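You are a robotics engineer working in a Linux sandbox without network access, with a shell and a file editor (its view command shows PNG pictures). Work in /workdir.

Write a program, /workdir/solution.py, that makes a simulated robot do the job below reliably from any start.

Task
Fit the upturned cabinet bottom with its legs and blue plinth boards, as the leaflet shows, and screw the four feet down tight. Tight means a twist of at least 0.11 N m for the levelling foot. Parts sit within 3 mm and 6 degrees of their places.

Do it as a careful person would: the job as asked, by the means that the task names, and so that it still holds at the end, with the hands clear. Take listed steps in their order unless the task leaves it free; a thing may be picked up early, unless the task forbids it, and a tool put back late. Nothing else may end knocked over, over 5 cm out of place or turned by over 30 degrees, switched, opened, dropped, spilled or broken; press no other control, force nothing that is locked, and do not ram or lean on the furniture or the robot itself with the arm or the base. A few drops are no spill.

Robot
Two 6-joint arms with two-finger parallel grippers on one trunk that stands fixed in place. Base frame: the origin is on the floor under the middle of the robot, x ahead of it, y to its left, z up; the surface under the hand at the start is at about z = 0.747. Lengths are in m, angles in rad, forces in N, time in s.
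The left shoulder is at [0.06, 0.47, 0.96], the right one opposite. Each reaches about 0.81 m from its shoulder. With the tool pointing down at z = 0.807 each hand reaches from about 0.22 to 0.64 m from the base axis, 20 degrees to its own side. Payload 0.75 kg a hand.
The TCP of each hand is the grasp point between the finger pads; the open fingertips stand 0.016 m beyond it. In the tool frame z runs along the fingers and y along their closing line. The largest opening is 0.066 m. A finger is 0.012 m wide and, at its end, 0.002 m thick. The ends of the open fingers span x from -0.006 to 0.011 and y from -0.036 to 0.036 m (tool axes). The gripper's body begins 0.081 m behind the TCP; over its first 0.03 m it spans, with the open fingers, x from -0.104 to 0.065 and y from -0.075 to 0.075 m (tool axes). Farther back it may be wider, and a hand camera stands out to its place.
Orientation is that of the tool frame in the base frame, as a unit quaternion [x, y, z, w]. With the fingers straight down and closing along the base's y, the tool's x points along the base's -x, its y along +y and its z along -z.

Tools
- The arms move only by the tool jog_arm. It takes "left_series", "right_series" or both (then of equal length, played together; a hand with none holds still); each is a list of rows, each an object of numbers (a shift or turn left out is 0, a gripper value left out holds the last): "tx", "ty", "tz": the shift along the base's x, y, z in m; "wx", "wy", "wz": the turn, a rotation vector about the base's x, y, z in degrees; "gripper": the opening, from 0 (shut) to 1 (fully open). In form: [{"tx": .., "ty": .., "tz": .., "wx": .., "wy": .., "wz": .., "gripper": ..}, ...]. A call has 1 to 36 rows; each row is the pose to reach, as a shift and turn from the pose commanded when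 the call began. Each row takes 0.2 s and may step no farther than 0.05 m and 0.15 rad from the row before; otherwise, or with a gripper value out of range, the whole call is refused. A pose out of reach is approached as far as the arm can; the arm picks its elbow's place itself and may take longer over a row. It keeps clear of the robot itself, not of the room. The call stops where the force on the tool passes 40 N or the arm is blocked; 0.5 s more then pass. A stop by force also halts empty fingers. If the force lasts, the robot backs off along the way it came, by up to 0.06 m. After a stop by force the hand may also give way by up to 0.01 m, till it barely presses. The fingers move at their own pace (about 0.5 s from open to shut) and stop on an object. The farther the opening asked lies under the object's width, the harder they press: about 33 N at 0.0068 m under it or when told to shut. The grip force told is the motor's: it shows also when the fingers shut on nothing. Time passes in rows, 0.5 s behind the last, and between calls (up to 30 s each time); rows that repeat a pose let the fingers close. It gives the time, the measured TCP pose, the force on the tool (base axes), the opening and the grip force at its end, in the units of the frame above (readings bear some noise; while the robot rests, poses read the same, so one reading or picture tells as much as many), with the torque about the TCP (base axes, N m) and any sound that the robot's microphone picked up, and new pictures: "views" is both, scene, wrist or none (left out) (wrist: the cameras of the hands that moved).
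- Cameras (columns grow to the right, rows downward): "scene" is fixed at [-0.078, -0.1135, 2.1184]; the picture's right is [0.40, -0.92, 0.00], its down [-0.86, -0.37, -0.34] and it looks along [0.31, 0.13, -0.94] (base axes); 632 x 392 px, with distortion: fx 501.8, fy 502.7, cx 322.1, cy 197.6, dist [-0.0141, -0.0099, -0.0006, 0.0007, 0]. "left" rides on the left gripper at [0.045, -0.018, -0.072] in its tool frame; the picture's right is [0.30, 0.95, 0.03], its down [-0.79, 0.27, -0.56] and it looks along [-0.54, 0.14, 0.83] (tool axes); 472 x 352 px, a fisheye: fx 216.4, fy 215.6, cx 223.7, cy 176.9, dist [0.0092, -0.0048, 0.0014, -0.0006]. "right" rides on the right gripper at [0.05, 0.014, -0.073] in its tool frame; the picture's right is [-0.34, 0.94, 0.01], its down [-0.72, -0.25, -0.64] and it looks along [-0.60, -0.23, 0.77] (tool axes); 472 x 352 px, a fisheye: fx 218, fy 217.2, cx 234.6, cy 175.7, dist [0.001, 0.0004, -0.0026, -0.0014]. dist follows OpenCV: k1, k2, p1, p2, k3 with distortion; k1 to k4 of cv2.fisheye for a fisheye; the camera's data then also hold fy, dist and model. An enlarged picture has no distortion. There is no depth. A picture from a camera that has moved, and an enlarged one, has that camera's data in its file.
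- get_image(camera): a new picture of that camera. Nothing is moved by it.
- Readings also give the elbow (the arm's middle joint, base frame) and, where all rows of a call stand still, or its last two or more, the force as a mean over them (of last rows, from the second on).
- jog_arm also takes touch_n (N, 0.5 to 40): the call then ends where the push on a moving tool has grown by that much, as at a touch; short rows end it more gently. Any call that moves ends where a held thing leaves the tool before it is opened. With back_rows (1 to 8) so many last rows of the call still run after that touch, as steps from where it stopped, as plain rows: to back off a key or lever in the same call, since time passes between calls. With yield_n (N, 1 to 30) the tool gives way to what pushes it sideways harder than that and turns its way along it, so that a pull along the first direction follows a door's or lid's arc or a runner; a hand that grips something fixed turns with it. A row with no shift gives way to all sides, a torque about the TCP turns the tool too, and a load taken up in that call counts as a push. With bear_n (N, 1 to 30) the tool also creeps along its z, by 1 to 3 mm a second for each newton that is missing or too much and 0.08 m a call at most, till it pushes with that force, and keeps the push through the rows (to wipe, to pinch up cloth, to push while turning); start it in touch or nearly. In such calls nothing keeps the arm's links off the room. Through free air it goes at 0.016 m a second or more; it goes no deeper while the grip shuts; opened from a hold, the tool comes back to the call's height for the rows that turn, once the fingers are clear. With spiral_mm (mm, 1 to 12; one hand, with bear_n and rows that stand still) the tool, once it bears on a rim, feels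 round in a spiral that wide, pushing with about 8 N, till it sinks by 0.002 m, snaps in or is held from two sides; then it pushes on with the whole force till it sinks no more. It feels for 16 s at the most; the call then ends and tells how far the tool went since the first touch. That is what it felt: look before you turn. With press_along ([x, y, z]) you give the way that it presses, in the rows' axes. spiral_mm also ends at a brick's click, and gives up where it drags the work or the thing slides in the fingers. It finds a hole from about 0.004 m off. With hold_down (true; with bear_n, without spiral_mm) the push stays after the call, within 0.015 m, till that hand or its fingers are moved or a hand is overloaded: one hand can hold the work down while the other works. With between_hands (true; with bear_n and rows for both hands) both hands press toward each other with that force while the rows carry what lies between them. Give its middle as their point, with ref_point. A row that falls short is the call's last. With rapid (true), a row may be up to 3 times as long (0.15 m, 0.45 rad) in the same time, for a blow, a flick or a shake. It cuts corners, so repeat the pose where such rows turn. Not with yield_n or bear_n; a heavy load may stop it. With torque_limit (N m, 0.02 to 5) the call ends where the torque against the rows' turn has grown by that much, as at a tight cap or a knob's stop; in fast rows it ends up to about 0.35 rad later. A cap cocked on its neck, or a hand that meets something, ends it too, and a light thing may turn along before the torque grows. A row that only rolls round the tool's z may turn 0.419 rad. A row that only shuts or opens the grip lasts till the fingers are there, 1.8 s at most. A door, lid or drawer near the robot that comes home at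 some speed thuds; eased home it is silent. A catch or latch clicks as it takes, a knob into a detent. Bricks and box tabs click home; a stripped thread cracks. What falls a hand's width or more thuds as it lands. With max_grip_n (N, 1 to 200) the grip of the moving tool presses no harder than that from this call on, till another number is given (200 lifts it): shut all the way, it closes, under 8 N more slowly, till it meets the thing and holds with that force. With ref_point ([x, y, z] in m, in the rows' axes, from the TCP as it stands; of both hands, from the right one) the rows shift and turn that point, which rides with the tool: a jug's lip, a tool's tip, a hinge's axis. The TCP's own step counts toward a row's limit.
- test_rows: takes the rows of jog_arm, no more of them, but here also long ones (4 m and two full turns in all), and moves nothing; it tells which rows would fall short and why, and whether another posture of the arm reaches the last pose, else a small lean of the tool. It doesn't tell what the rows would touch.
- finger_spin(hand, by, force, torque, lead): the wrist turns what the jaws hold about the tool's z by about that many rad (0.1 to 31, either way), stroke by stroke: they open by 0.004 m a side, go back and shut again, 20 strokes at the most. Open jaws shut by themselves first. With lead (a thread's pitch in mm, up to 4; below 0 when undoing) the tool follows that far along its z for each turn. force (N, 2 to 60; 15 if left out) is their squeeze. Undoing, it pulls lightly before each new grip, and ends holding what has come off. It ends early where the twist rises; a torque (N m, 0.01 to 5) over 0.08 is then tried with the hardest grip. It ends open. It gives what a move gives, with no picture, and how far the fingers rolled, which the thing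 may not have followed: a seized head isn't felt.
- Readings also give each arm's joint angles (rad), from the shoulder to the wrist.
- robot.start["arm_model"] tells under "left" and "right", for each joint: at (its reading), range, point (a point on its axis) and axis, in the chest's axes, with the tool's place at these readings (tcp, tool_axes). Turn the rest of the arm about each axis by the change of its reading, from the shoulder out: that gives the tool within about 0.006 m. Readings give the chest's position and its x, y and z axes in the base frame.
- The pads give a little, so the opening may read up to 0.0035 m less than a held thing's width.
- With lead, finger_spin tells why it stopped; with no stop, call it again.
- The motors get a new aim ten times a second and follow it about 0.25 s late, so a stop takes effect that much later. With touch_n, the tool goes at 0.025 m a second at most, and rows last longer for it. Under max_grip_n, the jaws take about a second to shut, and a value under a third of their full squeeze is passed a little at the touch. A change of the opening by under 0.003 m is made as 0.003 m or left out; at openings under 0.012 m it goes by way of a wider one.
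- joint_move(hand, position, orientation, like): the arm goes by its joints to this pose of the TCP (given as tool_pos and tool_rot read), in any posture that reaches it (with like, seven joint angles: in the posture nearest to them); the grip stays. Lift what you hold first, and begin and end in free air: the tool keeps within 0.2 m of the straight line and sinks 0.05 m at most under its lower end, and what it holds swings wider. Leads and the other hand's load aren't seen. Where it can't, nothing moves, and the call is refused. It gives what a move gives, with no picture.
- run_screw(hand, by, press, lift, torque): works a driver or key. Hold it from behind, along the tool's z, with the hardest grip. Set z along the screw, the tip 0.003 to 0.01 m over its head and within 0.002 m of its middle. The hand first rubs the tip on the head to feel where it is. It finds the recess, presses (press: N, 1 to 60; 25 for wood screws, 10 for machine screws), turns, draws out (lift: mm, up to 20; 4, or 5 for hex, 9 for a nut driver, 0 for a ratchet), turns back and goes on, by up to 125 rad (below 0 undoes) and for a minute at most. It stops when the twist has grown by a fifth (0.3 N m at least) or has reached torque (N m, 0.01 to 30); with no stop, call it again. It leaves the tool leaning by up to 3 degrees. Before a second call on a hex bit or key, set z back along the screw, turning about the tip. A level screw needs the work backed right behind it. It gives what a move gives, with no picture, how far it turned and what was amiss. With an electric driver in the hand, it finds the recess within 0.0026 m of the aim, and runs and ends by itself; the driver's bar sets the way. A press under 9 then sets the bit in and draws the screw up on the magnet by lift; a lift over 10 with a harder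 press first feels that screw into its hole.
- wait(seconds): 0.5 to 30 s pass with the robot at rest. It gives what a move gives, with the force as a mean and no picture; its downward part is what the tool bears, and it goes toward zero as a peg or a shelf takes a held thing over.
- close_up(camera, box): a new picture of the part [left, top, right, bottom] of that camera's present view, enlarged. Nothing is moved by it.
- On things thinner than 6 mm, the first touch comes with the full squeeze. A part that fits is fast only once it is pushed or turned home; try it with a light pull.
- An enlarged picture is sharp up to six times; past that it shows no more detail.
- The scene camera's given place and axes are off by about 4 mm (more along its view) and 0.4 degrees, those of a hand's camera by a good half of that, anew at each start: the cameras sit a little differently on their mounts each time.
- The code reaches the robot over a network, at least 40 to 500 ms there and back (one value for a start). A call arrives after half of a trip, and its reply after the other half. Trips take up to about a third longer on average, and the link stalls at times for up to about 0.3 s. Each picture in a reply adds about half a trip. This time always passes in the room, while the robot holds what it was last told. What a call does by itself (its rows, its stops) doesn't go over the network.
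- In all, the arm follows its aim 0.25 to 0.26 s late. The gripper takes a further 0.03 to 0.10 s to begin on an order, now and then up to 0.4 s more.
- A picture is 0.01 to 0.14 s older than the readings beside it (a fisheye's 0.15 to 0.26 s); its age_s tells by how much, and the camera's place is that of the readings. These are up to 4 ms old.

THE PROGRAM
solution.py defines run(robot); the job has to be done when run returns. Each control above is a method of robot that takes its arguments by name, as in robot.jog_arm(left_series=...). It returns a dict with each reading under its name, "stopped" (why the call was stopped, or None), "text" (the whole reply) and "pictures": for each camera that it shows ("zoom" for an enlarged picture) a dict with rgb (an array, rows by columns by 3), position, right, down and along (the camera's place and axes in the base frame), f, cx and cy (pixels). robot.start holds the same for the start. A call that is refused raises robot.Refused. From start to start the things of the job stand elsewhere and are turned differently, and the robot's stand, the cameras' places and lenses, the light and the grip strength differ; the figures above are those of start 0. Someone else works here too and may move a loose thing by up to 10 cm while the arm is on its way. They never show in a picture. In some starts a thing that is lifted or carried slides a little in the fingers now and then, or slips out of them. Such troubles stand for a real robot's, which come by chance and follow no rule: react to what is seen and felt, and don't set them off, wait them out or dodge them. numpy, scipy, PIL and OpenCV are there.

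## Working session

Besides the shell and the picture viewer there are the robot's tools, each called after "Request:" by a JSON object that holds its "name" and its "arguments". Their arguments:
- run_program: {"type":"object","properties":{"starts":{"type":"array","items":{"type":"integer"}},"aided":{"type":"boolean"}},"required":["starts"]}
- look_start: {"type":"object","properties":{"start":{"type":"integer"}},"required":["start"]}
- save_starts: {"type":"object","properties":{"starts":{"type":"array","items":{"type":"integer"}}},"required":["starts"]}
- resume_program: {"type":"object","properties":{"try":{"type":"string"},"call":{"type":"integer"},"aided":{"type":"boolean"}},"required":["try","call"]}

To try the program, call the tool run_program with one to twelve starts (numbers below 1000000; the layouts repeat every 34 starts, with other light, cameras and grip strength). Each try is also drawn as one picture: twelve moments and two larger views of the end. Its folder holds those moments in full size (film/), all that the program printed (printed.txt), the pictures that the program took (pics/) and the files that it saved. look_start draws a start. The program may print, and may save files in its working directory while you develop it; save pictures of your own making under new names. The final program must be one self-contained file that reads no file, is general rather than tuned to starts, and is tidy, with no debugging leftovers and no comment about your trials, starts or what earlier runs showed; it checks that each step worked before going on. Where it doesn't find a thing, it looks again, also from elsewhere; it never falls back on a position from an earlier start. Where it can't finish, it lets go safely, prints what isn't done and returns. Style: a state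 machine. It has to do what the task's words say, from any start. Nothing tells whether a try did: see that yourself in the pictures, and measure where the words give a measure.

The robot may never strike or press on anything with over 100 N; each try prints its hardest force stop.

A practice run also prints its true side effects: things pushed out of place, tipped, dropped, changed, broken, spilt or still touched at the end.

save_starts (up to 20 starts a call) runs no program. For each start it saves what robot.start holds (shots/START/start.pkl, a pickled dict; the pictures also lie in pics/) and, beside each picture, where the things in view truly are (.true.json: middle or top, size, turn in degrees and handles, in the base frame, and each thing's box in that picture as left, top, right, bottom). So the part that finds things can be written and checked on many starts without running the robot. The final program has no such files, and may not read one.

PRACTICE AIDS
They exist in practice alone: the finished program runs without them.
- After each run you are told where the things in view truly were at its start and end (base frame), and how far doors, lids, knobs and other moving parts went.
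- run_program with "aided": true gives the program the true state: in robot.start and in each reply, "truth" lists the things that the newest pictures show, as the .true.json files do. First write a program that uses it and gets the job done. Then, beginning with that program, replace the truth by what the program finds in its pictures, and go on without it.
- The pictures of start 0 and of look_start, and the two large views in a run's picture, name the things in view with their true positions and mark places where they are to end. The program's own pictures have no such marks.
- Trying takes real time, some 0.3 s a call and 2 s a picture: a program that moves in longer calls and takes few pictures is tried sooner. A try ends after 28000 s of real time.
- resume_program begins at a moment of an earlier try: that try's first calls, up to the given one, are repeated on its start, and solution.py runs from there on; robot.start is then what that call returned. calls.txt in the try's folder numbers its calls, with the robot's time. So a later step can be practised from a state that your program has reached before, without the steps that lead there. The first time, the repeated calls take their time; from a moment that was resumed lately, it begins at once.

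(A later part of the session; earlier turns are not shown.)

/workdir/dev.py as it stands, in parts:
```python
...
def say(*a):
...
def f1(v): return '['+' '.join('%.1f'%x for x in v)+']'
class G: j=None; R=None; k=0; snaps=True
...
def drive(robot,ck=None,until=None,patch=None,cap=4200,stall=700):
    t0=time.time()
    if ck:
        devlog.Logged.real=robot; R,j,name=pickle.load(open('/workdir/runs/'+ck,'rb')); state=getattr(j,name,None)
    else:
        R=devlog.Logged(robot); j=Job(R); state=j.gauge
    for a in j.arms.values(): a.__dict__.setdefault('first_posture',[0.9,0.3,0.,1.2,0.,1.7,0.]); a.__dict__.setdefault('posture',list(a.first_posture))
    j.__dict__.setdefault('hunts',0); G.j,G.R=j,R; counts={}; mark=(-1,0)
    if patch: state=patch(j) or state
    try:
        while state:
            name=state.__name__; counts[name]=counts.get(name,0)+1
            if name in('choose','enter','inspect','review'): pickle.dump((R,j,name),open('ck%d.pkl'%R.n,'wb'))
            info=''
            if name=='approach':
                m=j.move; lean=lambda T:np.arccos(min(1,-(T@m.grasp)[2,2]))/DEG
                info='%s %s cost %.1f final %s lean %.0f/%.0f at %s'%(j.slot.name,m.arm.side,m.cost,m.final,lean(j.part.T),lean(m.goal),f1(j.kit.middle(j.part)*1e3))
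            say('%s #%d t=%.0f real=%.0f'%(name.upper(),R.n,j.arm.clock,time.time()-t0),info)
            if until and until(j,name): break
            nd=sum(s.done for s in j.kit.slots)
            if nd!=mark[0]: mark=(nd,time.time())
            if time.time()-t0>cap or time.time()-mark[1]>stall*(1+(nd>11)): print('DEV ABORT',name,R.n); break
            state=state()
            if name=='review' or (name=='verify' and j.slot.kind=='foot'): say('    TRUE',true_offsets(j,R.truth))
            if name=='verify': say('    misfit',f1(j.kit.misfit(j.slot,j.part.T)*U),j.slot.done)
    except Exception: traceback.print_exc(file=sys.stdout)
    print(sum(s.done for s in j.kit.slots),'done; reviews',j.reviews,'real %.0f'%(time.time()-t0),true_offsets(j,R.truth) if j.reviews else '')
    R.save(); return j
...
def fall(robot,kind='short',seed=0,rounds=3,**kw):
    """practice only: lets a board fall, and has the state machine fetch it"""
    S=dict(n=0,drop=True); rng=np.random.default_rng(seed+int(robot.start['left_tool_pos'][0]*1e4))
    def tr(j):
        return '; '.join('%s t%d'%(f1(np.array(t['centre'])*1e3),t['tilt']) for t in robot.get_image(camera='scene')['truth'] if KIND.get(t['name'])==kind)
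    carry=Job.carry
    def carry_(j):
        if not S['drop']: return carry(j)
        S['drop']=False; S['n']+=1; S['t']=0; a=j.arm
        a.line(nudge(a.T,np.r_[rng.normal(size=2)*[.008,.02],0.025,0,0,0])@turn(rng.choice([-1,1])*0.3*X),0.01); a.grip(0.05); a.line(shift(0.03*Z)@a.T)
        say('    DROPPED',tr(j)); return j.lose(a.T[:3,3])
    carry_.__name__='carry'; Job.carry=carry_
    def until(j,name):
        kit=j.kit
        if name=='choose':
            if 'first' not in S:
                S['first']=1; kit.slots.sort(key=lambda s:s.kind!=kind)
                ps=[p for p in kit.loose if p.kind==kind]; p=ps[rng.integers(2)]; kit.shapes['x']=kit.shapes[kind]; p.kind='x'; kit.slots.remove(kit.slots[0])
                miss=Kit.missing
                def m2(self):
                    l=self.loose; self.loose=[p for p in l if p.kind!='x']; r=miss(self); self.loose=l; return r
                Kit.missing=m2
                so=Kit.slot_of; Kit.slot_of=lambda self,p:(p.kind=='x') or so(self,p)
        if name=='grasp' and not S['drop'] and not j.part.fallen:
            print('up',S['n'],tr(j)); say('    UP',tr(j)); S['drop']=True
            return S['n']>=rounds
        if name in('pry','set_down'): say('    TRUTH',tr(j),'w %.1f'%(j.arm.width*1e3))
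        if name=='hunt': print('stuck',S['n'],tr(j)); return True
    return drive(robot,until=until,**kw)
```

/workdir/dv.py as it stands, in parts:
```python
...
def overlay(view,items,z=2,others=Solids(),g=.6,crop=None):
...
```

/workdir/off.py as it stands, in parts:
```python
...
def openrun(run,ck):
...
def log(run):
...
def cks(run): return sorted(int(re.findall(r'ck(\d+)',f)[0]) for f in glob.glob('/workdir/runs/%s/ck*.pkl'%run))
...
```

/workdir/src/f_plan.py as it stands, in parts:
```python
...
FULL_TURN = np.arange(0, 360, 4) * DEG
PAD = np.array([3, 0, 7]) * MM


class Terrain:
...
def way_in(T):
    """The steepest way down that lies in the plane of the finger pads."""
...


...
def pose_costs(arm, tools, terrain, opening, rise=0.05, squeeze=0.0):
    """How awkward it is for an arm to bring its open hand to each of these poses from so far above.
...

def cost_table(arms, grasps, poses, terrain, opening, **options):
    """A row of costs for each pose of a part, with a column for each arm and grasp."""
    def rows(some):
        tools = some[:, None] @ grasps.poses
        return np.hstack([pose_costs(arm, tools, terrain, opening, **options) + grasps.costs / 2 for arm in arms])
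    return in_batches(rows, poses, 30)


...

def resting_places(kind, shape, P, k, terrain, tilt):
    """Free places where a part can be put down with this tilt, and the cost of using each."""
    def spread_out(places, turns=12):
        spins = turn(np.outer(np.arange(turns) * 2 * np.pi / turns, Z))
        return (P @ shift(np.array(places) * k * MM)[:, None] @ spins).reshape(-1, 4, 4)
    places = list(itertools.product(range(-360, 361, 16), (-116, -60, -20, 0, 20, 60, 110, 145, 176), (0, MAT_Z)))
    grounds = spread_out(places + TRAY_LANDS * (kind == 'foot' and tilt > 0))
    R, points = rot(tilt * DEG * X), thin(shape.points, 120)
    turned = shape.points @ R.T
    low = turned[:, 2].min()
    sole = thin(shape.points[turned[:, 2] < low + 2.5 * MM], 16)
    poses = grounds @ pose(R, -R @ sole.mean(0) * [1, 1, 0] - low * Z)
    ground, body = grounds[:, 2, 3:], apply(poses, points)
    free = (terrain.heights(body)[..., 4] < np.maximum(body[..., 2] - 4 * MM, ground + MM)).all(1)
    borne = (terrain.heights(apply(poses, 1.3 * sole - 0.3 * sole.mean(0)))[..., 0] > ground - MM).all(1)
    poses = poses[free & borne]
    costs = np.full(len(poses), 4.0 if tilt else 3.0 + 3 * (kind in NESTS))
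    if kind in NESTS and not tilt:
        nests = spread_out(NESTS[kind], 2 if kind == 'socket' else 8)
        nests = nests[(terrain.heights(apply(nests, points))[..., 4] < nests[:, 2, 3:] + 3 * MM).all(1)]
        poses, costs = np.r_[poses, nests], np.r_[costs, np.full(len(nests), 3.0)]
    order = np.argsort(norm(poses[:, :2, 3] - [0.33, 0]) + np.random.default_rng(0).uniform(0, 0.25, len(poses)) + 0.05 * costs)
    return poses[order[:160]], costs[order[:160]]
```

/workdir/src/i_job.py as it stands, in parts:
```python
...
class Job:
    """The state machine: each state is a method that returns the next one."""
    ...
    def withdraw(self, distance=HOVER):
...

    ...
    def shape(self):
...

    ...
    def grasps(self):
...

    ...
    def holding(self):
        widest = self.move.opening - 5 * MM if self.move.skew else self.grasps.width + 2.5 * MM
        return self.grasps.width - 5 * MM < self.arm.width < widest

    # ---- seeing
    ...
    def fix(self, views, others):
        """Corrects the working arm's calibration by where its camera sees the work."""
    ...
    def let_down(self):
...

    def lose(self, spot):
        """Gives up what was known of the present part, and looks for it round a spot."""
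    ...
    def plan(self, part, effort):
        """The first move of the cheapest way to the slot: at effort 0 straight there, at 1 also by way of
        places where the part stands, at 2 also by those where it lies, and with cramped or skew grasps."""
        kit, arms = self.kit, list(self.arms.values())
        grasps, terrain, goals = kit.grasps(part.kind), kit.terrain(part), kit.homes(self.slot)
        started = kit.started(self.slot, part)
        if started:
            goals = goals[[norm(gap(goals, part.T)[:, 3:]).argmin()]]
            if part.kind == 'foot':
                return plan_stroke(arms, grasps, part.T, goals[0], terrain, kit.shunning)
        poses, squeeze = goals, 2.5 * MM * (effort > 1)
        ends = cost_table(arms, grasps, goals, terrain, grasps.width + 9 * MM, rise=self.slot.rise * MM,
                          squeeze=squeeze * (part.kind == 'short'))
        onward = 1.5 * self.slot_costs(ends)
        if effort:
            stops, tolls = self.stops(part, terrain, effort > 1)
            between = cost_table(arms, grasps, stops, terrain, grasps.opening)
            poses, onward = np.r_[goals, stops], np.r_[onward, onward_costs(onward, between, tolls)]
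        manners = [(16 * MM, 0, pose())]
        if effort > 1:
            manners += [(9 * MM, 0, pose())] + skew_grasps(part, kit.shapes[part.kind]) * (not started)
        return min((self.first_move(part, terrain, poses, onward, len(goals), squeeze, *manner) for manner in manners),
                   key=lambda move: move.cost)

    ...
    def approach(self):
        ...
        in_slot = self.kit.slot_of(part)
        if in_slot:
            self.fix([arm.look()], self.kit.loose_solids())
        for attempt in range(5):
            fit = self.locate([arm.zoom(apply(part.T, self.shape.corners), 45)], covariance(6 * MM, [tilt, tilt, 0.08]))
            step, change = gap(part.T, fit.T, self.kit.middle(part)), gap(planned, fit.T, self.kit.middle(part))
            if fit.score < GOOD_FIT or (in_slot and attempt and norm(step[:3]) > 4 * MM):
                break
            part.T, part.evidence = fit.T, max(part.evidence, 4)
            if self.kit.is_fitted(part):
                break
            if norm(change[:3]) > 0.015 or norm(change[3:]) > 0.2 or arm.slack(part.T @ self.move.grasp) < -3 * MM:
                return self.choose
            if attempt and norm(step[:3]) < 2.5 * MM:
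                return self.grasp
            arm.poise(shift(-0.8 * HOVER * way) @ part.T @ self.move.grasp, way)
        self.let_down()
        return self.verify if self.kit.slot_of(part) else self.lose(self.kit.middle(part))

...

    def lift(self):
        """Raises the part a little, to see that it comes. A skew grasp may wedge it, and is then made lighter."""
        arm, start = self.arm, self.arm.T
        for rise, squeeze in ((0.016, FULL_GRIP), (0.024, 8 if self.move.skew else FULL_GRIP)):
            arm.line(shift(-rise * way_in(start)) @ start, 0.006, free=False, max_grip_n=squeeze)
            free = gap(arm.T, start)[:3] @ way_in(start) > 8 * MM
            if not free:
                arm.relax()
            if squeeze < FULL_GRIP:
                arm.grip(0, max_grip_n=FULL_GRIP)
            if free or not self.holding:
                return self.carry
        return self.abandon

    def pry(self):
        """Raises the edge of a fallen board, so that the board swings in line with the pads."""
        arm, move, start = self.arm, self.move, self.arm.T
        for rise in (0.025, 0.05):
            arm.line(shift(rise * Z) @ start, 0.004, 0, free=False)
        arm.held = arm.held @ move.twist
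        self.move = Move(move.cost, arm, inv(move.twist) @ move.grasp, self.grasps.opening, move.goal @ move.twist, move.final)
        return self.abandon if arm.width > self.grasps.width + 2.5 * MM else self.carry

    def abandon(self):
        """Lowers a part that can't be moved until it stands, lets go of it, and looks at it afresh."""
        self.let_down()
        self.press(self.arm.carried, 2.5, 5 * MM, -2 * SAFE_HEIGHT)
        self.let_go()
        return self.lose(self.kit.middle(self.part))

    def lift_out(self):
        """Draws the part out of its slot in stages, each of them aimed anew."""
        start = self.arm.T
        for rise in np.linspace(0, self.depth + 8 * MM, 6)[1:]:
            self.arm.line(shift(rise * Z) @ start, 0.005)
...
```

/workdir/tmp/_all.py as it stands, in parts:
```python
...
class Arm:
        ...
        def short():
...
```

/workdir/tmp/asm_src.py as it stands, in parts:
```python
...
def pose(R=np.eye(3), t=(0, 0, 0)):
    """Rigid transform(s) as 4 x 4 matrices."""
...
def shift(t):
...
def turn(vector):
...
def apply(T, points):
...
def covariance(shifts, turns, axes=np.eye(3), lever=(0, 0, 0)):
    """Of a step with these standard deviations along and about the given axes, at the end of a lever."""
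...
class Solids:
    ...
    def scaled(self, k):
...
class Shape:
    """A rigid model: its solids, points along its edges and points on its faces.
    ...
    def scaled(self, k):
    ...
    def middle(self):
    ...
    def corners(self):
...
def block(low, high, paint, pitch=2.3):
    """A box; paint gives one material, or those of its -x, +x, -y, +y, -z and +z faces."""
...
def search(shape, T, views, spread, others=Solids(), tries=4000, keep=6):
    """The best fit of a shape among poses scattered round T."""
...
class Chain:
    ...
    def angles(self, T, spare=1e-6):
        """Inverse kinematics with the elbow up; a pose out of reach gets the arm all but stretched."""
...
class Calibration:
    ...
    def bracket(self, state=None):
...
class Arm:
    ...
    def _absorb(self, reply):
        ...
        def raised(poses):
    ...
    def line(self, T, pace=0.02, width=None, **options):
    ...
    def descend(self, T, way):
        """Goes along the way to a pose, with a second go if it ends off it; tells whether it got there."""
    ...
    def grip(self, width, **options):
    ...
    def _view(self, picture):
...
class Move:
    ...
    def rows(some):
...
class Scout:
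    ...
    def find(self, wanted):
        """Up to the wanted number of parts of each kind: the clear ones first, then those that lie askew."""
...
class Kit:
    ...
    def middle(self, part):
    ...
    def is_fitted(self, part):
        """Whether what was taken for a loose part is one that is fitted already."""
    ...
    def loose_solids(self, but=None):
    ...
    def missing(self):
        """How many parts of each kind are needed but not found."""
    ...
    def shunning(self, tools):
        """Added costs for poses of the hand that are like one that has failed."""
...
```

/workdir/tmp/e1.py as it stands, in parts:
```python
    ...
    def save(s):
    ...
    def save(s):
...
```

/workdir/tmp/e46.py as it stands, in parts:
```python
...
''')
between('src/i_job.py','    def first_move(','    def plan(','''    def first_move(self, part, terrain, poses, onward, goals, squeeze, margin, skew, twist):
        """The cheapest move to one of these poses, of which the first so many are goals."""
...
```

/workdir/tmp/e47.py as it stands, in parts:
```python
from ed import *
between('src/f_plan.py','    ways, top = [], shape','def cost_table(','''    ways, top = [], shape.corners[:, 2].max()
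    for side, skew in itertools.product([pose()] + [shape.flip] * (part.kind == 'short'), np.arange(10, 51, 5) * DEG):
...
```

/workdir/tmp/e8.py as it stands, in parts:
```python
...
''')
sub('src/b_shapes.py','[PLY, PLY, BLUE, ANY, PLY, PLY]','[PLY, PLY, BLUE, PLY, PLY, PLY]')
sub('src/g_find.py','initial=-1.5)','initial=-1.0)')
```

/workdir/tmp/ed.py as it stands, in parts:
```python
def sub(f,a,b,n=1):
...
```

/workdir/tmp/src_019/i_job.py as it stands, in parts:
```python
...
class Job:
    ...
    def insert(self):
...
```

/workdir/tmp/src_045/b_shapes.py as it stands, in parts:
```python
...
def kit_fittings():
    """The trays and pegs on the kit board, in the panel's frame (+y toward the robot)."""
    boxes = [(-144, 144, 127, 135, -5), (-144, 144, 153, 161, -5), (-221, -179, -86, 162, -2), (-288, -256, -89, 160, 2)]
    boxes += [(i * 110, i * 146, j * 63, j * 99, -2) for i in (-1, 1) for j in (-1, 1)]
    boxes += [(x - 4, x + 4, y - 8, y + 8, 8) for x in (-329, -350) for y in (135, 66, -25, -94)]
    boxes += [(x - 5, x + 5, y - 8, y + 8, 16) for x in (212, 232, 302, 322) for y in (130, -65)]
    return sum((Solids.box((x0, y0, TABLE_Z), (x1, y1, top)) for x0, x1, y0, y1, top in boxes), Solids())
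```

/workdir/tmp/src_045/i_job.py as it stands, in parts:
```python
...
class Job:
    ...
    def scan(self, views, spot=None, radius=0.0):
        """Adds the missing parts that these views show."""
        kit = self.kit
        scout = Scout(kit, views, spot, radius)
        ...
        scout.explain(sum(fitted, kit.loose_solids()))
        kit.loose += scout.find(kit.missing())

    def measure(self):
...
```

```bash
cd /workdir/tmp; cp src_045/f_plan.py src_045/i_job.py ../src/; cat > e48.py <<'E'
from ed import *
sub('src/i_job.py','''        kit.loose += scout.find(kit.missing())
''','''        for part in scout.find(kit.missing()):
            if part.fallen:
                part.T = search(kit.shapes[part.kind], part.T, views, covariance(3 * MM, 0.12), tries=20000).T
            kit.loose += [part] * (not kit.is_fitted(part))
''')
sub('src/i_job.py','''            part.T, part.evidence = fit.T, max(part.evidence, 4)
''','''            part.T, part.evidence = fit.T, max(part.evidence, 4)
            if self.kit.is_fitted(part):
                break
''')
sub('src/i_job.py','''                return self.grasp
''','''                return self.pry if isinstance(self.move, Pry) else self.grasp
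''')
sub('src/i_job.py','''        started = kit.started(self.slot, part)
''','''        if part.fallen:
            return plan_pry(arms, part, kit.shapes[part.kind], grasps.width, terrain, kit.shunning)
        started = kit.started(self.slot, part)
''')
sub('src/i_job.py','''    def lift(self):''','''    def pry(self):
        """Slides a finger under the edge of a fallen board and raises it, so that it swings in line with the pads."""
        arm, move = self.arm, self.move
        beside, under = self.part.T @ move.grasp, self.part.T @ move.under
        if arm.descend(beside, way_in(beside)):
            arm.line(under, 0.003, free=False)
            arm.grip(0)
            for rise in (0.025, 0.05):
                arm.line(shift(rise * Z) @ under, 0.004, free=False)
            if self.holding:
                move.grasp, arm.held = move.square, inv(move.square @ arm.calibration.bracket())
                return self.stow
            if arm.width > self.grasps.width:
                arm.line(under, 0.004, free=False)
                arm.line(beside, 0.002, move.opening, free=False)
        self.withdraw()
        self.let_down()
        return self.lose(self.kit.middle(self.part))

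    def lift(self):''')
sub('src/f_plan.py','''def cost_table(''','''class Pry(Move):
    """The hand comes down beside a fallen board, slides under its edge, and holds it square once it is raised."""

    def __init__(self, cost, arm, opening, beside, under, square):
        super().__init__(cost, arm, beside, opening, None, False)
        self.under, self.square = under, square


def cost_table(''')
sub('src/f_plan.py','''def resting_places(''','''def plan_pry(arms, part, shape, thickness, terrain, shunning):
    """The best way to get one fingertip beneath a long edge of a fallen board, and the other over its face."""
    manners = np.array(list(itertools.product(np.arange(-40, 41, 20) * MM, np.arange(-30, 31, 15) * DEG, (0, np.pi))))
    hands = np.array([pose(rot(lean * Y) @ rot(spin * Z) @ DOWN, x * X) for x, lean, spin in manners]) @ shift(-FINGERTIP)
    edge, moves = shift(shape.corners[:, 2].max() * Z), []
    sides = [pose()] + [shape.flip] * (part.kind == 'short')
    for side, skew, beneath in itertools.product(sides, np.arange(15, 51, 5) * DEG, np.array([2, 3.5, 5, 7, 10]) * MM):
        up, bite = np.sign((part.T @ side)[2, 1]), min(beneath / np.sin(skew), 22 * MM)
        opening = (thickness + beneath + 6 * MM) / np.cos(skew)
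        corner = side @ edge @ shift(-up * thickness / 2 * Y) @ turn(-up * skew * X)
        under, over = (corner @ shift(up * opening / 2 * Y + (rise - bite) * Z) @ hands for rise in (0, 0.04))
        back = shift((bite + 4 * MM) * side[:3, 2])
        path = part.T @ np.array([back @ under, back @ over, under])
        for arm in arms:
            costs = pose_costs(arm, path, terrain, opening, squeeze=2 * MM).max(0) + shunning(path[0])
            costs += (manners[:, 0] / 0.035) ** 2 + (skew / (30 * DEG)) ** 2 + 15 * MM / beneath
            i = costs.argmin()
            moves.append(Pry(costs[i], arm, opening, back @ under[i], under[i], edge @ shift(-(bite + 3 * MM) * Z) @ hands[i]))
    return min(moves, key=lambda move: move.cost)


def resting_places(''')
sub('src/f_plan.py','''PAD = np.array([3, 0, 7]) * MM
''','''PAD = np.array([3, 0, 7]) * MM
FINGERTIP = np.array([3, 0, 16]) * MM
''')
sub('dev.py',"lean(m.goal),f1","lean(j.part.T if m.goal is None else m.goal),f1")
E
python e48.py; cat > q83.py <<'E'
import sys; sys.path.insert(0,'/workdir')
from off import *
ims=[]
for run in('046_start66','046_start141'):
    j=openrun(run,52); kit=j.kit; p=[p for p in kit.loose if p.fallen][0]
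    j0=openrun(run,43); vs=[]
    for n in (46,49,52):
        L=log(run); a=j0.arm=j0.arms[L[n][1]['camera']]; a._absorb(L[n-1][2]); v=a._view(list(L[n][2]['pictures'].values())[0]); j0.fix([v],j0.kit.loose_solids()); vs.append(v)
    f=search(kit.shapes['short'],p.T,vs,covariance(3*MM,.12),tries=20000); print(f.score,at(f.T,kit.shapes['short'].middle)*1e3,np.arccos(f.T[2,2])/DEG)
    p.T=f.T; t=time.time(); m=j.plan(p,0); T=p.T@m.under
    print(m.cost,m.arm.side,m.opening,T[:3,2],'%.1fs'%(time.time()-t),'tips',(apply(m.under,np.array([(3e-3,s*m.opening/2,.016) for s in(-1,1)]))*1e3).ravel(), at(m.square,FINGERTIP)*1e3)
    pegs=sum((block((x-4,y-8,-16),(x+4,y+8,-3),ANY,2) for x in(-329,-350) for y in(135,66,-25,-94)),Shape()).scaled(kit.k*MM)
    ims.append(np.hstack([overlay(v,[(kit.shapes['short'],f.T,(255,0,0)),(pegs,kit.P,(0,255,0))],z=2)[:450,150:800] for v in vs]))
Image.fromarray(np.vstack(ims)).save('m.png')
E
python q83.py
```

```text
0.7635666698382648 [ 313.83 -186.27  777.05] 82.08390942759769
9.940679973034445 right 0.03563156090094988 [ 0.05  0.74 -0.67] 0.4s tips [  0.    10.95   4.2    0.   -11.95  31.49] [ 0.    0.   59.84]
0.8194829504263519 [ 398.07 -264.44  769.7 ] 71.38108251529972
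7.724548082028896 right 0.0352092924140845 [ 0.03 -0.36 -0.93] 0.3s tips [  0.   -11.82  36.62   0.    10.82  63.59] [ 0.    0.   58.26]
```

View /workdir/tmp/m.png

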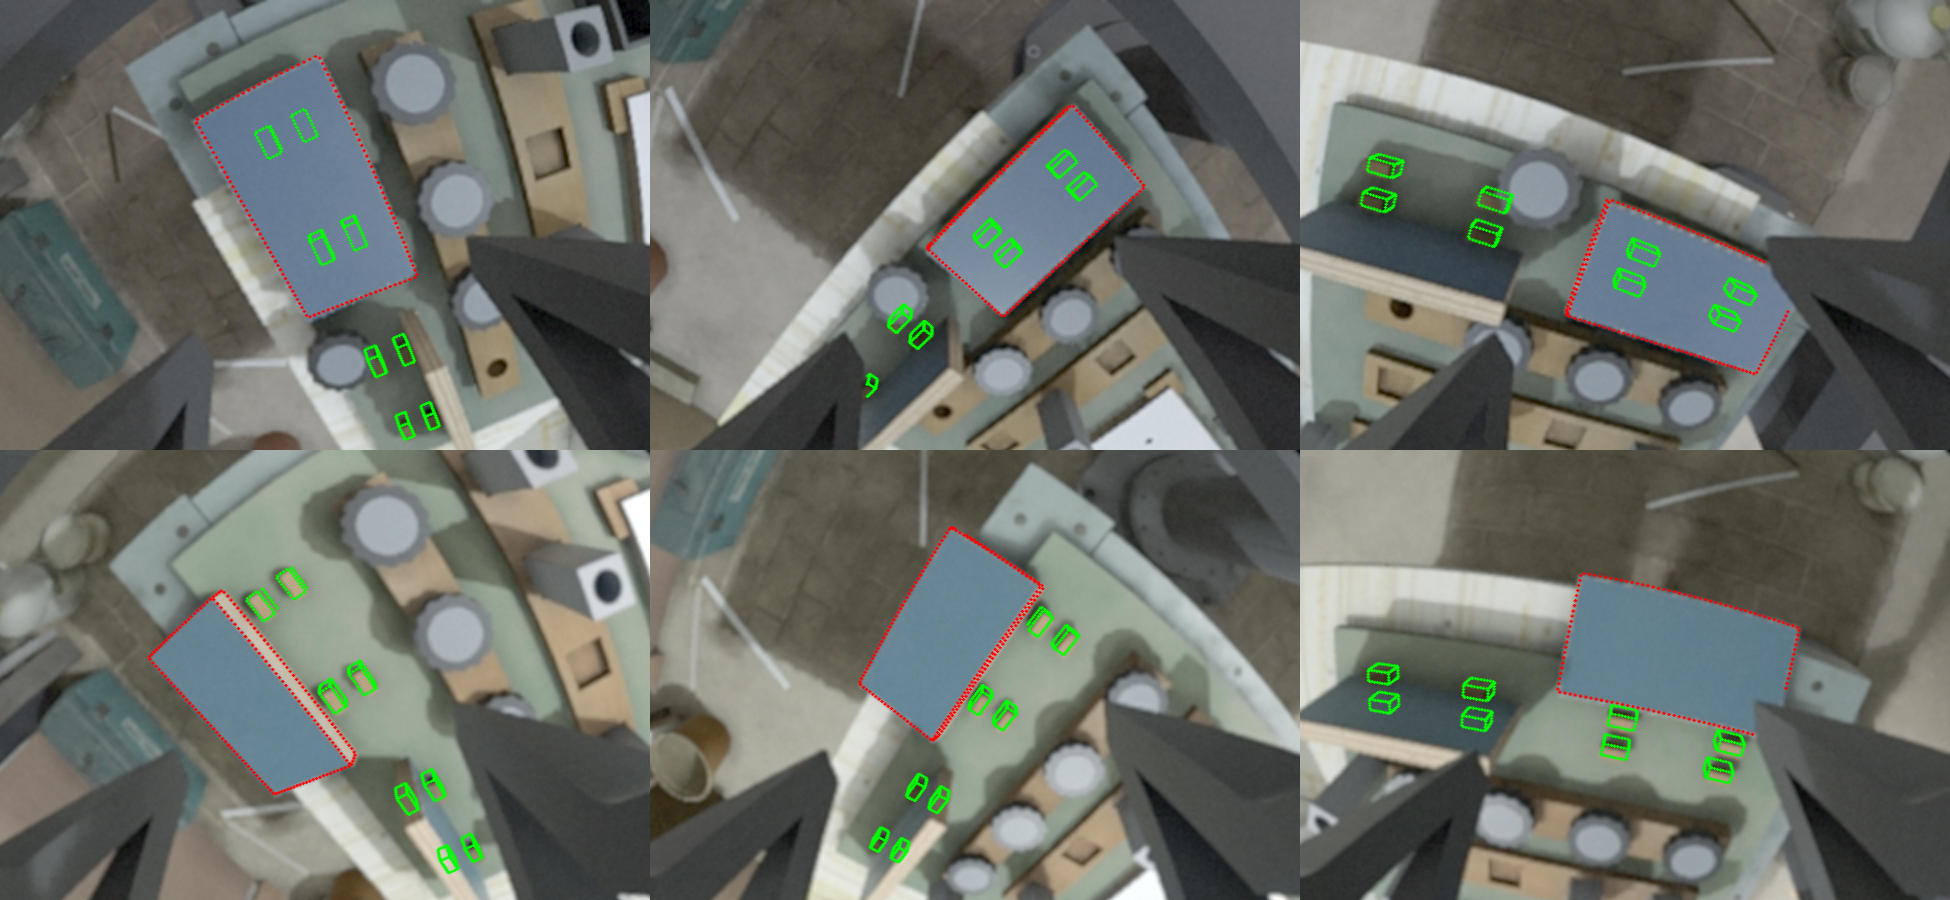

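```bash
cd /workdir/tmp; python - <<'E'
from ed import *
sub('src/b_shapes.py','y - 8, y + 8, 8) for x in (-329','y - 8, y + 8, -1) for x in (-329')
E
```

```text
(no output)
```

Request:
{"name": "run_program", "arguments": {"starts": [66,141], "aided": true}}

```text
start 66: the program ran to its end; ended at 409 s after 177 calls; force stops 0; side effects: none; picture: runs/047_start66/film.png
truly, at the start (base frame, m): leg socket middle [0.31, 0.284, 0.776], turned 79.0 degrees; square leg middle [0.288, -0.044, 0.794], turned 85.0 degrees; leg socket middle [0.3, 0.203, 0.776], turned 90.0 degrees; square leg middle [0.559, 0.128, 0.792], turned -102.0 degrees; leg socket middle [0.315, 0.119, 0.776], turned -3.0 degrees; square leg middle [0.419, -0.056, 0.794], turned 85.0 degrees; leg socket middle [0.291, 0.023, 0.776], turned 88.0 degrees; square leg middle [0.561, 0.023, 0.792], turned -82.0 degrees; long plinth board middle [0.416, 0.353, 0.792], turned -12.0 degrees; short plinth board middle [0.31, -0.186, 0.792], turned -6.0 degrees; long plinth board middle [0.472, 0.488, 0.792], turned 164.0 degrees; short plinth board middle [0.476, -0.178, 0.792], turned 177.0 degrees; levelling foot middle [0.282, -0.116, 0.775], turned 99.0 degrees; levelling foot middle [0.347, -0.122, 0.775], turned -16.0 degrees; levelling foot middle [0.413, -0.128, 0.775], turned 57.0 degrees; levelling foot middle [0.41, -0.226, 0.771], turned 173.0 degrees
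truly, at the end (base frame, m): leg socket middle [0.31, 0.284, 0.776], turned 79.0 degrees; square leg middle [0.288, -0.044, 0.794], turned 85.0 degrees; leg socket middle [0.3, 0.203, 0.776], turned 90.0 degrees; square leg middle [0.559, 0.129, 0.792], turned -102.0 degrees; leg socket middle [0.315, 0.119, 0.776], turned -3.0 degrees; square leg middle [0.419, -0.056, 0.794], turned 85.0 degrees; leg socket middle [0.292, 0.023, 0.776], turned 91.0 degrees; square leg middle [0.561, 0.023, 0.792], turned -82.0 degrees; long plinth board middle [0.42, 0.364, 0.775], turned -12.0 degrees; short plinth board middle [0.2, 0.001, 0.052], turned 103.0 degrees; long plinth board middle [0.472, 0.489, 0.792], turned 164.0 degrees; short plinth board middle [0.476, -0.178, 0.792], turned 177.0 degrees; levelling foot middle [0.282, -0.114, 0.775], turned 101.0 degrees; levelling foot middle [0.347, -0.121, 0.775], turned -20.0 degrees; levelling foot middle [0.413, -0.127, 0.775], turned 57.0 degrees; levelling foot middle [0.41, -0.225, 0.771], turned 173.0 degrees
up 1 [255.0 40.0 792.0] t180; [476.0 -178.0 792.0] t0
up 2 [200.0 1.0 52.0] t90; [476.0 -178.0 792.0] t0
stuck 3 [200.0 1.0 52.0] t90; [476.0 -178.0 792.0] t0
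0 done; reviews 0 real 518

start 141: the program ran to its end; ended at 329 s after 125 calls; force stops 0; side effects: pb short0 on the floor; picture: runs/047_start141/film.png
truly, at the start (base frame, m): leg socket middle [0.288, 0.23, 0.786], turned 34.0 degrees; square leg middle [0.338, -0.079, 0.804], turned 95.0 degrees; leg socket middle [0.31, 0.152, 0.786], turned -84.0 degrees; square leg middle [0.402, -0.074, 0.804], turned 1.0 degrees; leg socket middle [0.311, 0.093, 0.786], turned -81.0 degrees; square leg middle [0.585, -0.125, 0.802], turned -17.0 degrees; leg socket middle [0.333, 0.024, 0.786], turned -24.0 degrees; square leg middle [0.53, -0.063, 0.804], turned 7.0 degrees; long plinth board middle [0.398, 0.331, 0.802], turned 7.0 degrees; short plinth board middle [0.383, -0.212, 0.802], turned -175.0 degrees; long plinth board middle [0.403, 0.495, 0.802], turned 9.0 degrees; short plinth board middle [0.54, -0.199, 0.802], turned -175.0 degrees; levelling foot middle [0.344, -0.149, 0.784], turned 83.0 degrees; levelling foot middle [0.408, -0.143, 0.784], turned -166.0 degrees; levelling foot middle [0.472, -0.138, 0.784], turned 125.0 degrees; levelling foot middle [0.535, -0.133, 0.784], turned -111.0 degrees
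truly, at the end (base frame, m): leg socket middle [0.288, 0.23, 0.786], turned 34.0 degrees; square leg middle [0.338, -0.079, 0.804], turned 95.0 degrees; leg socket middle [0.31, 0.152, 0.786], turned -84.0 degrees; square leg middle [0.402, -0.074, 0.804], turned 1.0 degrees; leg socket middle [0.311, 0.093, 0.786], turned -81.0 degrees; square leg middle [0.585, -0.125, 0.802], turned -17.0 degrees; leg socket middle [0.333, 0.024, 0.786], turned -24.0 degrees; square leg middle [0.53, -0.063, 0.804], turned 7.0 degrees; long plinth board middle [0.398, 0.331, 0.802], turned 7.0 degrees; short plinth board middle [0.94, -0.138, 0.012], turned 42.0 degrees; long plinth board middle [0.403, 0.495, 0.802], turned 9.0 degrees; short plinth board middle [0.544, -0.229, 0.778], turned 179.0 degrees; levelling foot middle [0.344, -0.149, 0.784], turned 83.0 degrees; levelling foot middle [0.408, -0.143, 0.784], turned -166.0 degrees; levelling foot middle [0.472, -0.138, 0.784], turned 125.0 degrees; levelling foot middle [0.535, -0.133, 0.784], turned -111.0 degrees
up 1 [540.0 -199.0 802.0] t0
stuck 2 [940.0 -138.0 12.0] t90; [544.0 -229.0 778.0] t65
0 done; reviews 0 real 338
```

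```bash
cd /workdir; for d in runs/047*; do echo == $d; sed -n '/DROPPED/,$p' $d/trace.txt | grep -v "see work\|see panel\|hover\|^CHOOSE" | cut -c1-130 | head -64; done
```

```text
== runs/047_start141
    DROPPED [420.0 -278.0 764.0] t107; [540.0 -199.0 802.0] t0
INSPECT #42 t=118 real=134 
     !! #43 heard: thud, thud
    found {'short': 1} short 1.4 (579,-124,800) t50
     see short 0.21 218 [0.3 0.3 0.1 -2.6 0.5 1.7] #51
APPROACH #51 t=135 real=155 right short board right cost 4.2 final False lean 24/24 at [579.9 -124.1 800.7]
     see short 0.33 77 [10.3 1.2 7.7 -0.3 10.5 -0.4] #54
     see short 0.32 77 [8.1 0.9 5.8 -1.5 15.3 0.2] #54
INSPECT #54 t=148 real=165 
    found {'short': 1} short 0.5 (597,-28,789) t36
     see short 0.49 377 [1.0 0.2 0.2 -1.3 0.7 -1.6] #63
APPROACH #63 t=165 real=187 right short board left cost 5.5 final False lean 31/31 at [598.8 -28.4 790.2]
     see short 0.40 155 [1.9 0.7 0.2 -0.0 1.5 -0.8] #69
     see short 0.53 81 [7.3 0.7 2.0 -1.1 11.1 0.1] #69
INSPECT #69 t=198 real=208 
    found {'short': 1} short 0.6 (581,-16,800) t40
     see short 0.28 401 [-0.8 -0.2 0.4 0.9 0.0 1.1] #78
APPROACH #78 t=218 real=232 right short board left cost 3.7 final False lean 31/31 at [580.8 -16.2 801.0]
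     see short 0.68 75 [12.4 1.1 4.8 -1.1 10.0 0.3] #82
APPROACH #82 t=231 real=242 right short board left cost 2.0 final True lean 35/15 at [593.2 -15.1 805.7]
     see short 0.43 107 [-6.9 -1.4 2.1 3.9 -5.7 1.5] #86
     see short 0.51 105 [-5.1 1.5 3.0 5.8 -9.1 2.7] #86
INSPECT #86 t=243 real=252 
    found {'short': 1} short 1.5 (538,-189,806) t0
APPROACH #95 t=259 real=272 right short board right cost 9.5 final False lean 0/0 at [538.9 -189.1 806.0]
     see short 0.78 153 [2.3 -5.4 -1.5 -0.7 0.6 4.7] #102
     see short 0.72 164 [0.2 -0.2 -0.4 0.1 -0.2 0.1] #105
GRASP #105 t=295 real=300 
    UP [540.0 -199.0 802.0] t0
    grip 0.0 -> 10.8 F [3.4 1.8 1.9] [-0.8 -0.1 -2.7 -0.2 0.3 0.3]
LIFT #107 t=299 real=305 
CARRY #108 t=301 real=308 
    grip 50.0 -> 49.6 F [-13.2 -8.8 -1.3] 
    DROPPED [544.0 -229.0 778.0] t65
INSPECT #111 t=305 real=314 
    found {'short': 1} short 5.2 (542,-226,776) t59
     see short 0.80 515 [1.9 -0.0 1.3 -6.0 0.5 -1.1] #120
HUNT #120 t=322 real=334 
== runs/047_start66
    DROPPED [309.0 -189.0 776.0] t90; [476.0 -178.0 792.0] t0
INSPECT #43 t=117 real=146 
    found {'long': 1, 'short': 1} short 7.9 (311,-185,775) t80
     see short 0.78 453 [-0.4 -1.1 2.0 -3.6 -2.1 -0.2] #52
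APPROACH #52 t=132 real=171 right short board right cost 9.8 final False lean 47/47 at [311.0 -186.4 777.1]
     see short 0.90 165 [1.6 4.0 3.4 -5.6 1.0 -0.1] #55
     see short 0.91 164 [-0.2 0.1 -0.3 -0.0 -0.0 0.1] #58
PRY #58 t=156 real=187 
    TRUTH [309.0 -189.0 776.0] t90; [476.0 -178.0 792.0] t0 w 36.0
    grip 0.0 -> 0.0 F [-2.6 -4.7 9.4] [5.8 11.8 4.5 0.5 -0.4 -0.6]
INSPECT #64 t=166 real=199 
    found {'long': 1, 'short': 1} short 5.9 (313,-169,778) t83
     see short 0.71 513 [0.0 -0.9 1.4 -5.2 1.3 -0.3] #73
APPROACH #73 t=184 real=226 right short board right cost 6.9 final False lean 42/42 at [313.5 -170.0 779.6]
     see short 0.89 142 [0.3 6.1 0.0 -0.2 -0.6 -0.8] #76
     see short 0.88 143 [0.6 0.5 -0.4 0.2 -0.4 -0.1] #79
PRY #79 t=207 real=243 
    TRUTH [311.0 -171.0 776.0] t90; [476.0 -178.0 792.0] t0 w 38.7
    grip 0.0 -> 17.7 F [-5.4 -6.3 12.2] [3.6 16.6 5.9 0.9 0.3 -1.1]
STOW #84 t=216 real=256 
CARRY #84 t=216 real=256 
     see short 0.84 184 [0.3 -1.1 10.3 -2.2 0.1 0.0] #90
SET_DOWN #90 t=231 real=277 
    TRUTH [253.0 38.0 822.0] t178; [476.0 -178.0 792.0] t0 w 11.0
    press 2 to -8.0 [-0.4 0.6 2.7 0.0 0.1 0.2] F [-2.7 -5.5 8.0] load 3.2 #94
RELEASE #94 t=238 real=287 
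    grip 20.9 -> 21.0 F [-0.6 -3.0 0.3] 
APPROACH #97 t=242 real=295 right short board left cost -0.6 final True lean 8/7 at [255.7 40.6 796.0]
     see short 0.95 98 [0.9 0.0 0.2 -0.1 -0.1 -0.1] #103
     see short 0.90 98 [0.3 0.0 0.0 -0.0 -0.1 0.0] #106
GRASP #106 t=268 real=316 
    UP [255.0 40.0 792.0] t180; [476.0 -178.0 792.0] t0
    grip 0.0 -> 11.0 F [-1.5 1.5 4.1] [0.6 0.4 0.3 0.2 -0.1 0.1]
LIFT #108 t=271 real=321 
CARRY #109 t=272 real=324 
     !! #111 heard: thud
    grip 50.0 -> 50.0 F [3.5 -4.0 -0.9] 
    DROPPED [200.0 1.0 52.0] t90; [476.0 -178.0 792.0] t0
INSPECT #112 t=276 real=329 
    found {'long': 1, 'short': 1} short 1.8 (321,180,812) t35
     see short 0.44 289 [-0.2 -0.8 -1.3 0.9 -2.7 0.8] #121
APPROACH #121 t=291 real=358 right short board left cost 2.3 final False lean 17/17 at [321.5 179.9 811.4]
     see short 0.31 184 [0.1 -0.5 0.7 0.3 -1.3 -0.4] #124
     see short 0.30 183 [0.1 -0.7 0.7 -0.0 -1.3 -0.6] #124
INSPECT #124 t=311 real=375 
    found {'long': 1, 'short': 1} short 1.4 (452,322,791) t0
APPROACH #133 t=327 real=403 right short board left cost 3.4 final True lean 8/7 at [452.4 322.4 791.4]
     see short 0.88 97 [0.1 4.1 2.4 -0.2 0.3 2.0] #136
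     see short 0.88 98 [-0.5 0.2 0.5 -0.0 -0.3 0.0] #139
GRASP #139 t=345 real=422 
    UP [200.0 1.0 52.0] t90; [476.0 -178.0 792.0] t0
    grip 0.0 -> 11.2 F [1.8 -1.3 3.6] [0.6 -0.1 0.3 0.1 0.3 0.2]
LIFT #141 t=348 real=427 
CARRY #142 t=349 real=429 
    grip 50.0 -> 50.3 F [1.5 -1.4 -3.9] 
    DROPPED [200.0 1.0 52.0] t90; [476.0 -178.0 792.0] t0
INSPECT #145 t=353 real=434 
    found {'long': 1, 'short': 1} long 4.4 (418,361,776) t46; short 2.0 (570,215,786) t43
     see long 0.78 876 [0.4 2.5 0.7 4.1 -1.3 -0.2] #154
     see short 0.49 300 [0.4 -0.3 -0.1 -0.3 0.7 -0.7] #154
APPROACH #154 t=367 real=464 right short board left cost 2.5 final False lean 21/21 at [570.6 214.8 786.6]
     see short 0.54 94 [8.7 -0.8 4.4 -0.9 8.8 0.6] #157
     see short 0.54 94 [6.8 -0.7 3.2 -0.2 12.4 -0.6] #157
INSPECT #157 t=386 real=485 
```

```bash
cd /workdir/tmp; cat > q84.py <<'E'
import sys; sys.path.insert(0,'/workdir')
from off import *
run=sys.argv[1]; L=log(run)
for a,b in ((57,63),(78,84)):
    j=openrun(run,max(c for c in cks(run) if c<=a)); arm=j.arms['right']
    for n in range(a,b+1):
        name,k,r=L[n]
        if 'right_tool_pos' not in r: continue
        arm._absorb(r); rows=k.get('right_series',[{}])
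        tips=apply(arm.T,np.array([(3e-3,s*arm.width/2,.016) for s in(-1,1)]))
        print(n,name,len(rows),f1([rows[-1].get(c,0)*1e3 for c in('tx','ty','tz')]),f1(arm.T[:3,3]*1e3),'tip',f1(tips[tips[:,2].argmin()]*1e3),'F',f1(arm.force),'M',r['right_torque'],'w %.1f'%(arm.width*1e3),f1(arm.chain.angles(arm.reading)))
E
python q84.py 047_start66; cd ..; ls runs/047_start66/*.jpg | head -20; python - <<'E'
from PIL import Image
import glob
fs=[glob.glob('/workdir/runs/047_start66/s%03d_*short.jpg'%n)[0] for n in(58,79,90)]+glob.glob('/workdir/runs/047_start141/s120*short.jpg')[:1]
ims=[Image.open(f).resize((480,480)) for f in fs]; W=Image.new('RGB',(1920,480))
for i,im in enumerate(ims): W.paste(im,(480*i,0))
W.save('/workdir/tmp/m.png')
E
```

```text
57 wait 1 [0.0 0.0 0.0] [328.6 -246.7 813.7] tip [325.5 -249.1 789.8] F [-2.7 -2.0 3.6] M [0.04, 0.12, 0.02] w 36.0 [0.3 1.1 2.2 1.5 0.7 -0.8]
59 jog_arm 5 [2.7 24.4 -21.1] [330.1 -222.3 793.3] tip [327.1 -224.9 769.4] F [-4.1 -1.5 3.6] M [0.07, 0.11, 0.09] w 36.0 [0.4 1.0 2.2 1.6 0.6 -0.9]
60 jog_arm 4 [1.6 10.2 -0.7] [332.3 -212.0 791.8] tip [329.2 -214.7 767.9] F [-3.5 -3.2 2.8] M [0.03, -0.01, 0.15] w 36.0 [0.4 1.0 2.2 1.6 0.6 -0.9]
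61 jog_arm 2 [0.0 0.0 0.0] [336.3 -210.8 796.8] tip [334.9 -199.9 784.8] F [-2.6 -4.7 9.4] M [0.05, 0.11, 0.09] w 0.0 [0.4 1.0 2.2 1.6 0.6 -0.9]
62 jog_arm 6 [-3.9 -1.6 29.7] [332.3 -211.3 818.4] tip [330.7 -200.5 806.4] F [3.8 1.0 -3.6] M [0.08, -0.03, 0.04] w 0.0 [0.4 1.1 2.2 1.5 0.6 -0.7]
63 jog_arm 7 [6.2 -1.0 27.5] [333.1 -212.0 843.0] tip [331.5 -201.2 830.9] F [-1.3 0.5 -4.5] M [-0.06, -0.09, -0.06] w 0.0 [0.4 1.2 2.2 1.4 0.6 -0.6]
78 wait 1 [0.0 0.0 0.0] [313.0 -222.1 815.1] tip [310.2 -225.6 790.2] F [-3.7 -2.5 2.6] M [0.07, 0.06, 0.08] w 38.7 [0.4 1.1 2.2 1.5 0.7 -0.9]
80 jog_arm 5 [2.5 21.7 -24.3] [313.9 -201.6 789.2] tip [311.2 -205.2 764.3] F [-3.5 -3.8 2.2] M [0.01, 0.1, 0.07] w 38.7 [0.5 1.0 2.2 1.7 0.6 -1.0]
81 jog_arm 5 [1.7 13.5 1.2] [316.0 -187.9 790.8] tip [313.4 -191.5 765.9] F [-3.9 -3.1 3.7] M [0.03, -0.04, 0.18] w 38.7 [0.5 1.0 2.2 1.7 0.6 -1.0]
82 jog_arm 2 [0.0 0.0 0.0] [318.3 -184.7 795.7] tip [316.0 -180.1 777.9] F [-5.4 -6.3 12.2] M [0.42, 0.03, -0.14] w 17.7 [0.5 1.0 2.1 1.7 0.6 -0.9]
83 jog_arm 6 [-1.0 -4.4 29.6] [316.6 -187.3 816.3] tip [314.4 -180.5 800.7] F [3.4 2.2 -5.0] M [0.09, 0.02, 0.01] w 11.0 [0.5 1.1 2.2 1.6 0.6 -0.8]
84 jog_arm 6 [3.4 2.0 27.7] [315.9 -188.1 841.2] tip [313.8 -181.4 825.6] F [-1.3 1.2 -5.1] M [-0.07, -0.11, -0.03] w 11.0 [0.5 1.2 2.2 1.4 0.6 -0.6]
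runs/047_start66/s003_1_work.jpg
runs/047_start66/s006_2_work.jpg
runs/047_start66/s031_11_work.jpg
runs/047_start66/s031_12_work.jpg
runs/047_start66/s031_13_work.jpg
runs/047_start66/s031_14_work.jpg
runs/047_start66/s034_15_short.jpg
runs/047_start66/s037_16_short.jpg
runs/047_start66/s052_20_short.jpg
runs/047_start66/s055_21_short.jpg
runs/047_start66/s058_22_short.jpg
runs/047_start66/s073_26_short.jpg
runs/047_start66/s076_27_short.jpg
runs/047_start66/s079_28_short.jpg
runs/047_start66/s090_29_short.jpg
runs/047_start66/s103_31_short.jpg
runs/047_start66/s106_32_short.jpg
runs/047_start66/s121_36_short.jpg
runs/047_start66/s124_37_short.jpg
runs/047_start66/s124_38_short.jpg
```

View /workdir/tmp/m.png

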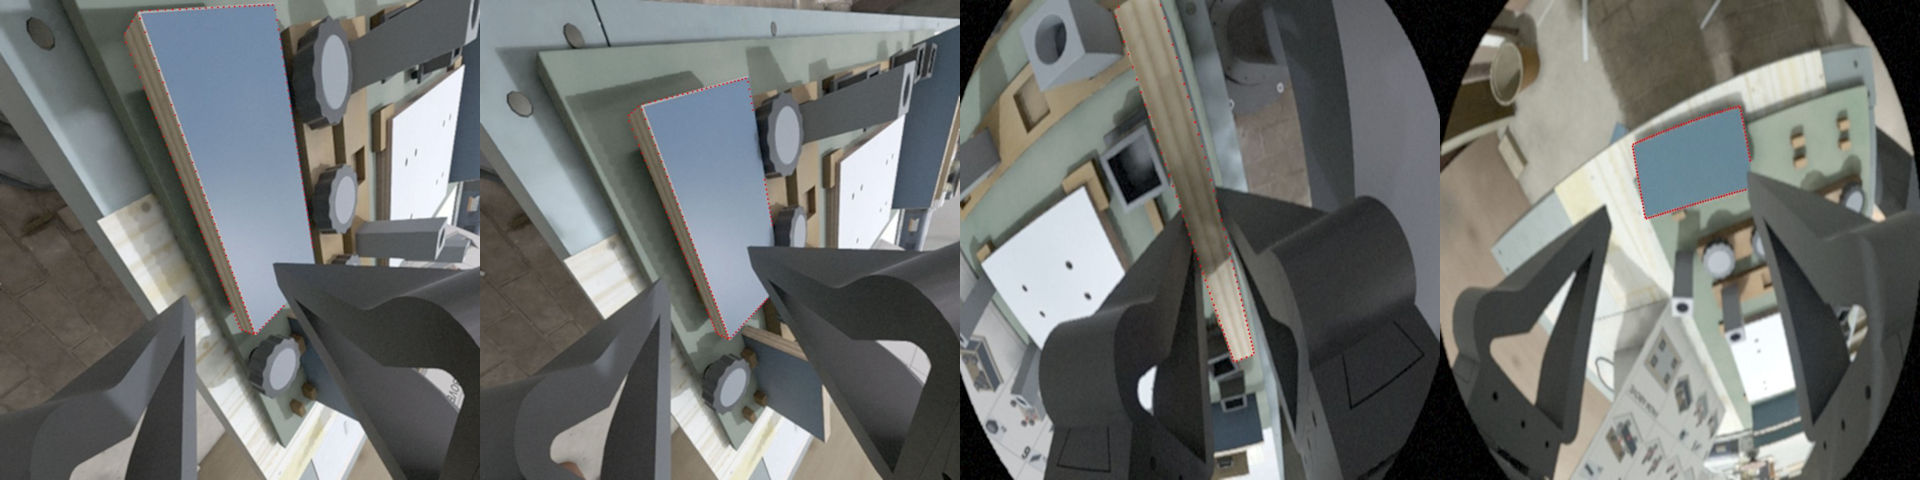

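```bash
cd /workdir/tmp; python - <<'E'
from ed import *
sub('src/i_job.py','''            arm.grip(0)
            for rise in (0.025, 0.05):
                arm.line(shift(rise * Z) @ under, 0.004, free=False)
''','''            for rise, squeeze in ((0.035, 8), (0.055, FULL_GRIP)):
                arm.grip(0, max_grip_n=squeeze)
                arm.line(shift(rise * Z) @ under, 0.003, free=False)
''')
sub('src/f_plan.py','+ 15 * MM / beneath','+ 25 * MM / beneath')
sub('dev.py','''        if name=='grasp' and not S['drop'] and not j.part.fallen:
            print('up',S['n'],tr(j)); say('    UP',tr(j)); S['drop']=True
            return S['n']>=rounds
''','''        if name=='grasp' and not S['drop'] and not j.part.fallen:
            print('up',S['n'],tr(j)); say('    UP',tr(j)); S['drop']=True
            return S['n']>=rounds
        if name=='approach' and j.part.evidence<2.2: print('phantom',tr(j)); return True
''')
sub('dev.py','''    carry_.__name__='carry'; Job.carry=carry_
''','''    carry_.__name__='carry'; Job.carry=carry_
    stow=Job.stow
    def stow_(j):
        print('held',S['n'],tr(j))
        if S['n']>=rounds: return stow(j)
        S['n']+=1; a=j.arm
        a.line(shift(np.r_[rng.normal()*.008,.012+rng.normal()*.012,-.015])@a.T,0.01); a.grip(0.05); j.withdraw()
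        say('    DROPPED',tr(j)); return j.lose(a.T[:3,3])
    stow_.__name__='stow'; Job.stow=stow_
''')
sub('dev.py',"np.r_[rng.normal(size=2)*[.008,.02],0.025,0,0,0])@turn(rng.choice([-1,1])*0.3*X)","np.r_[rng.normal(size=2)*[.008,.008]+[0,.008],0.02,-0.3 if kind=='short' else rng.choice([-.3,.3]),0,0])")
E
cd ..; cat > solution.py <<'E'
import sys; sys.path.insert(0,'/workdir')
from dev import *
import os
def run(robot):
    fd=os.open('/workdir/tmp/cnt',os.O_WRONLY|os.O_APPEND|os.O_CREAT); os.write(fd,b'x'); n=os.fstat(fd).st_size
    fall(robot,'short' if n<=2 else 'long',rounds=4 if n<=2 else 2,cap=600,stall=600)
E
rm -f tmp/cnt
```

```text
(no output)
```

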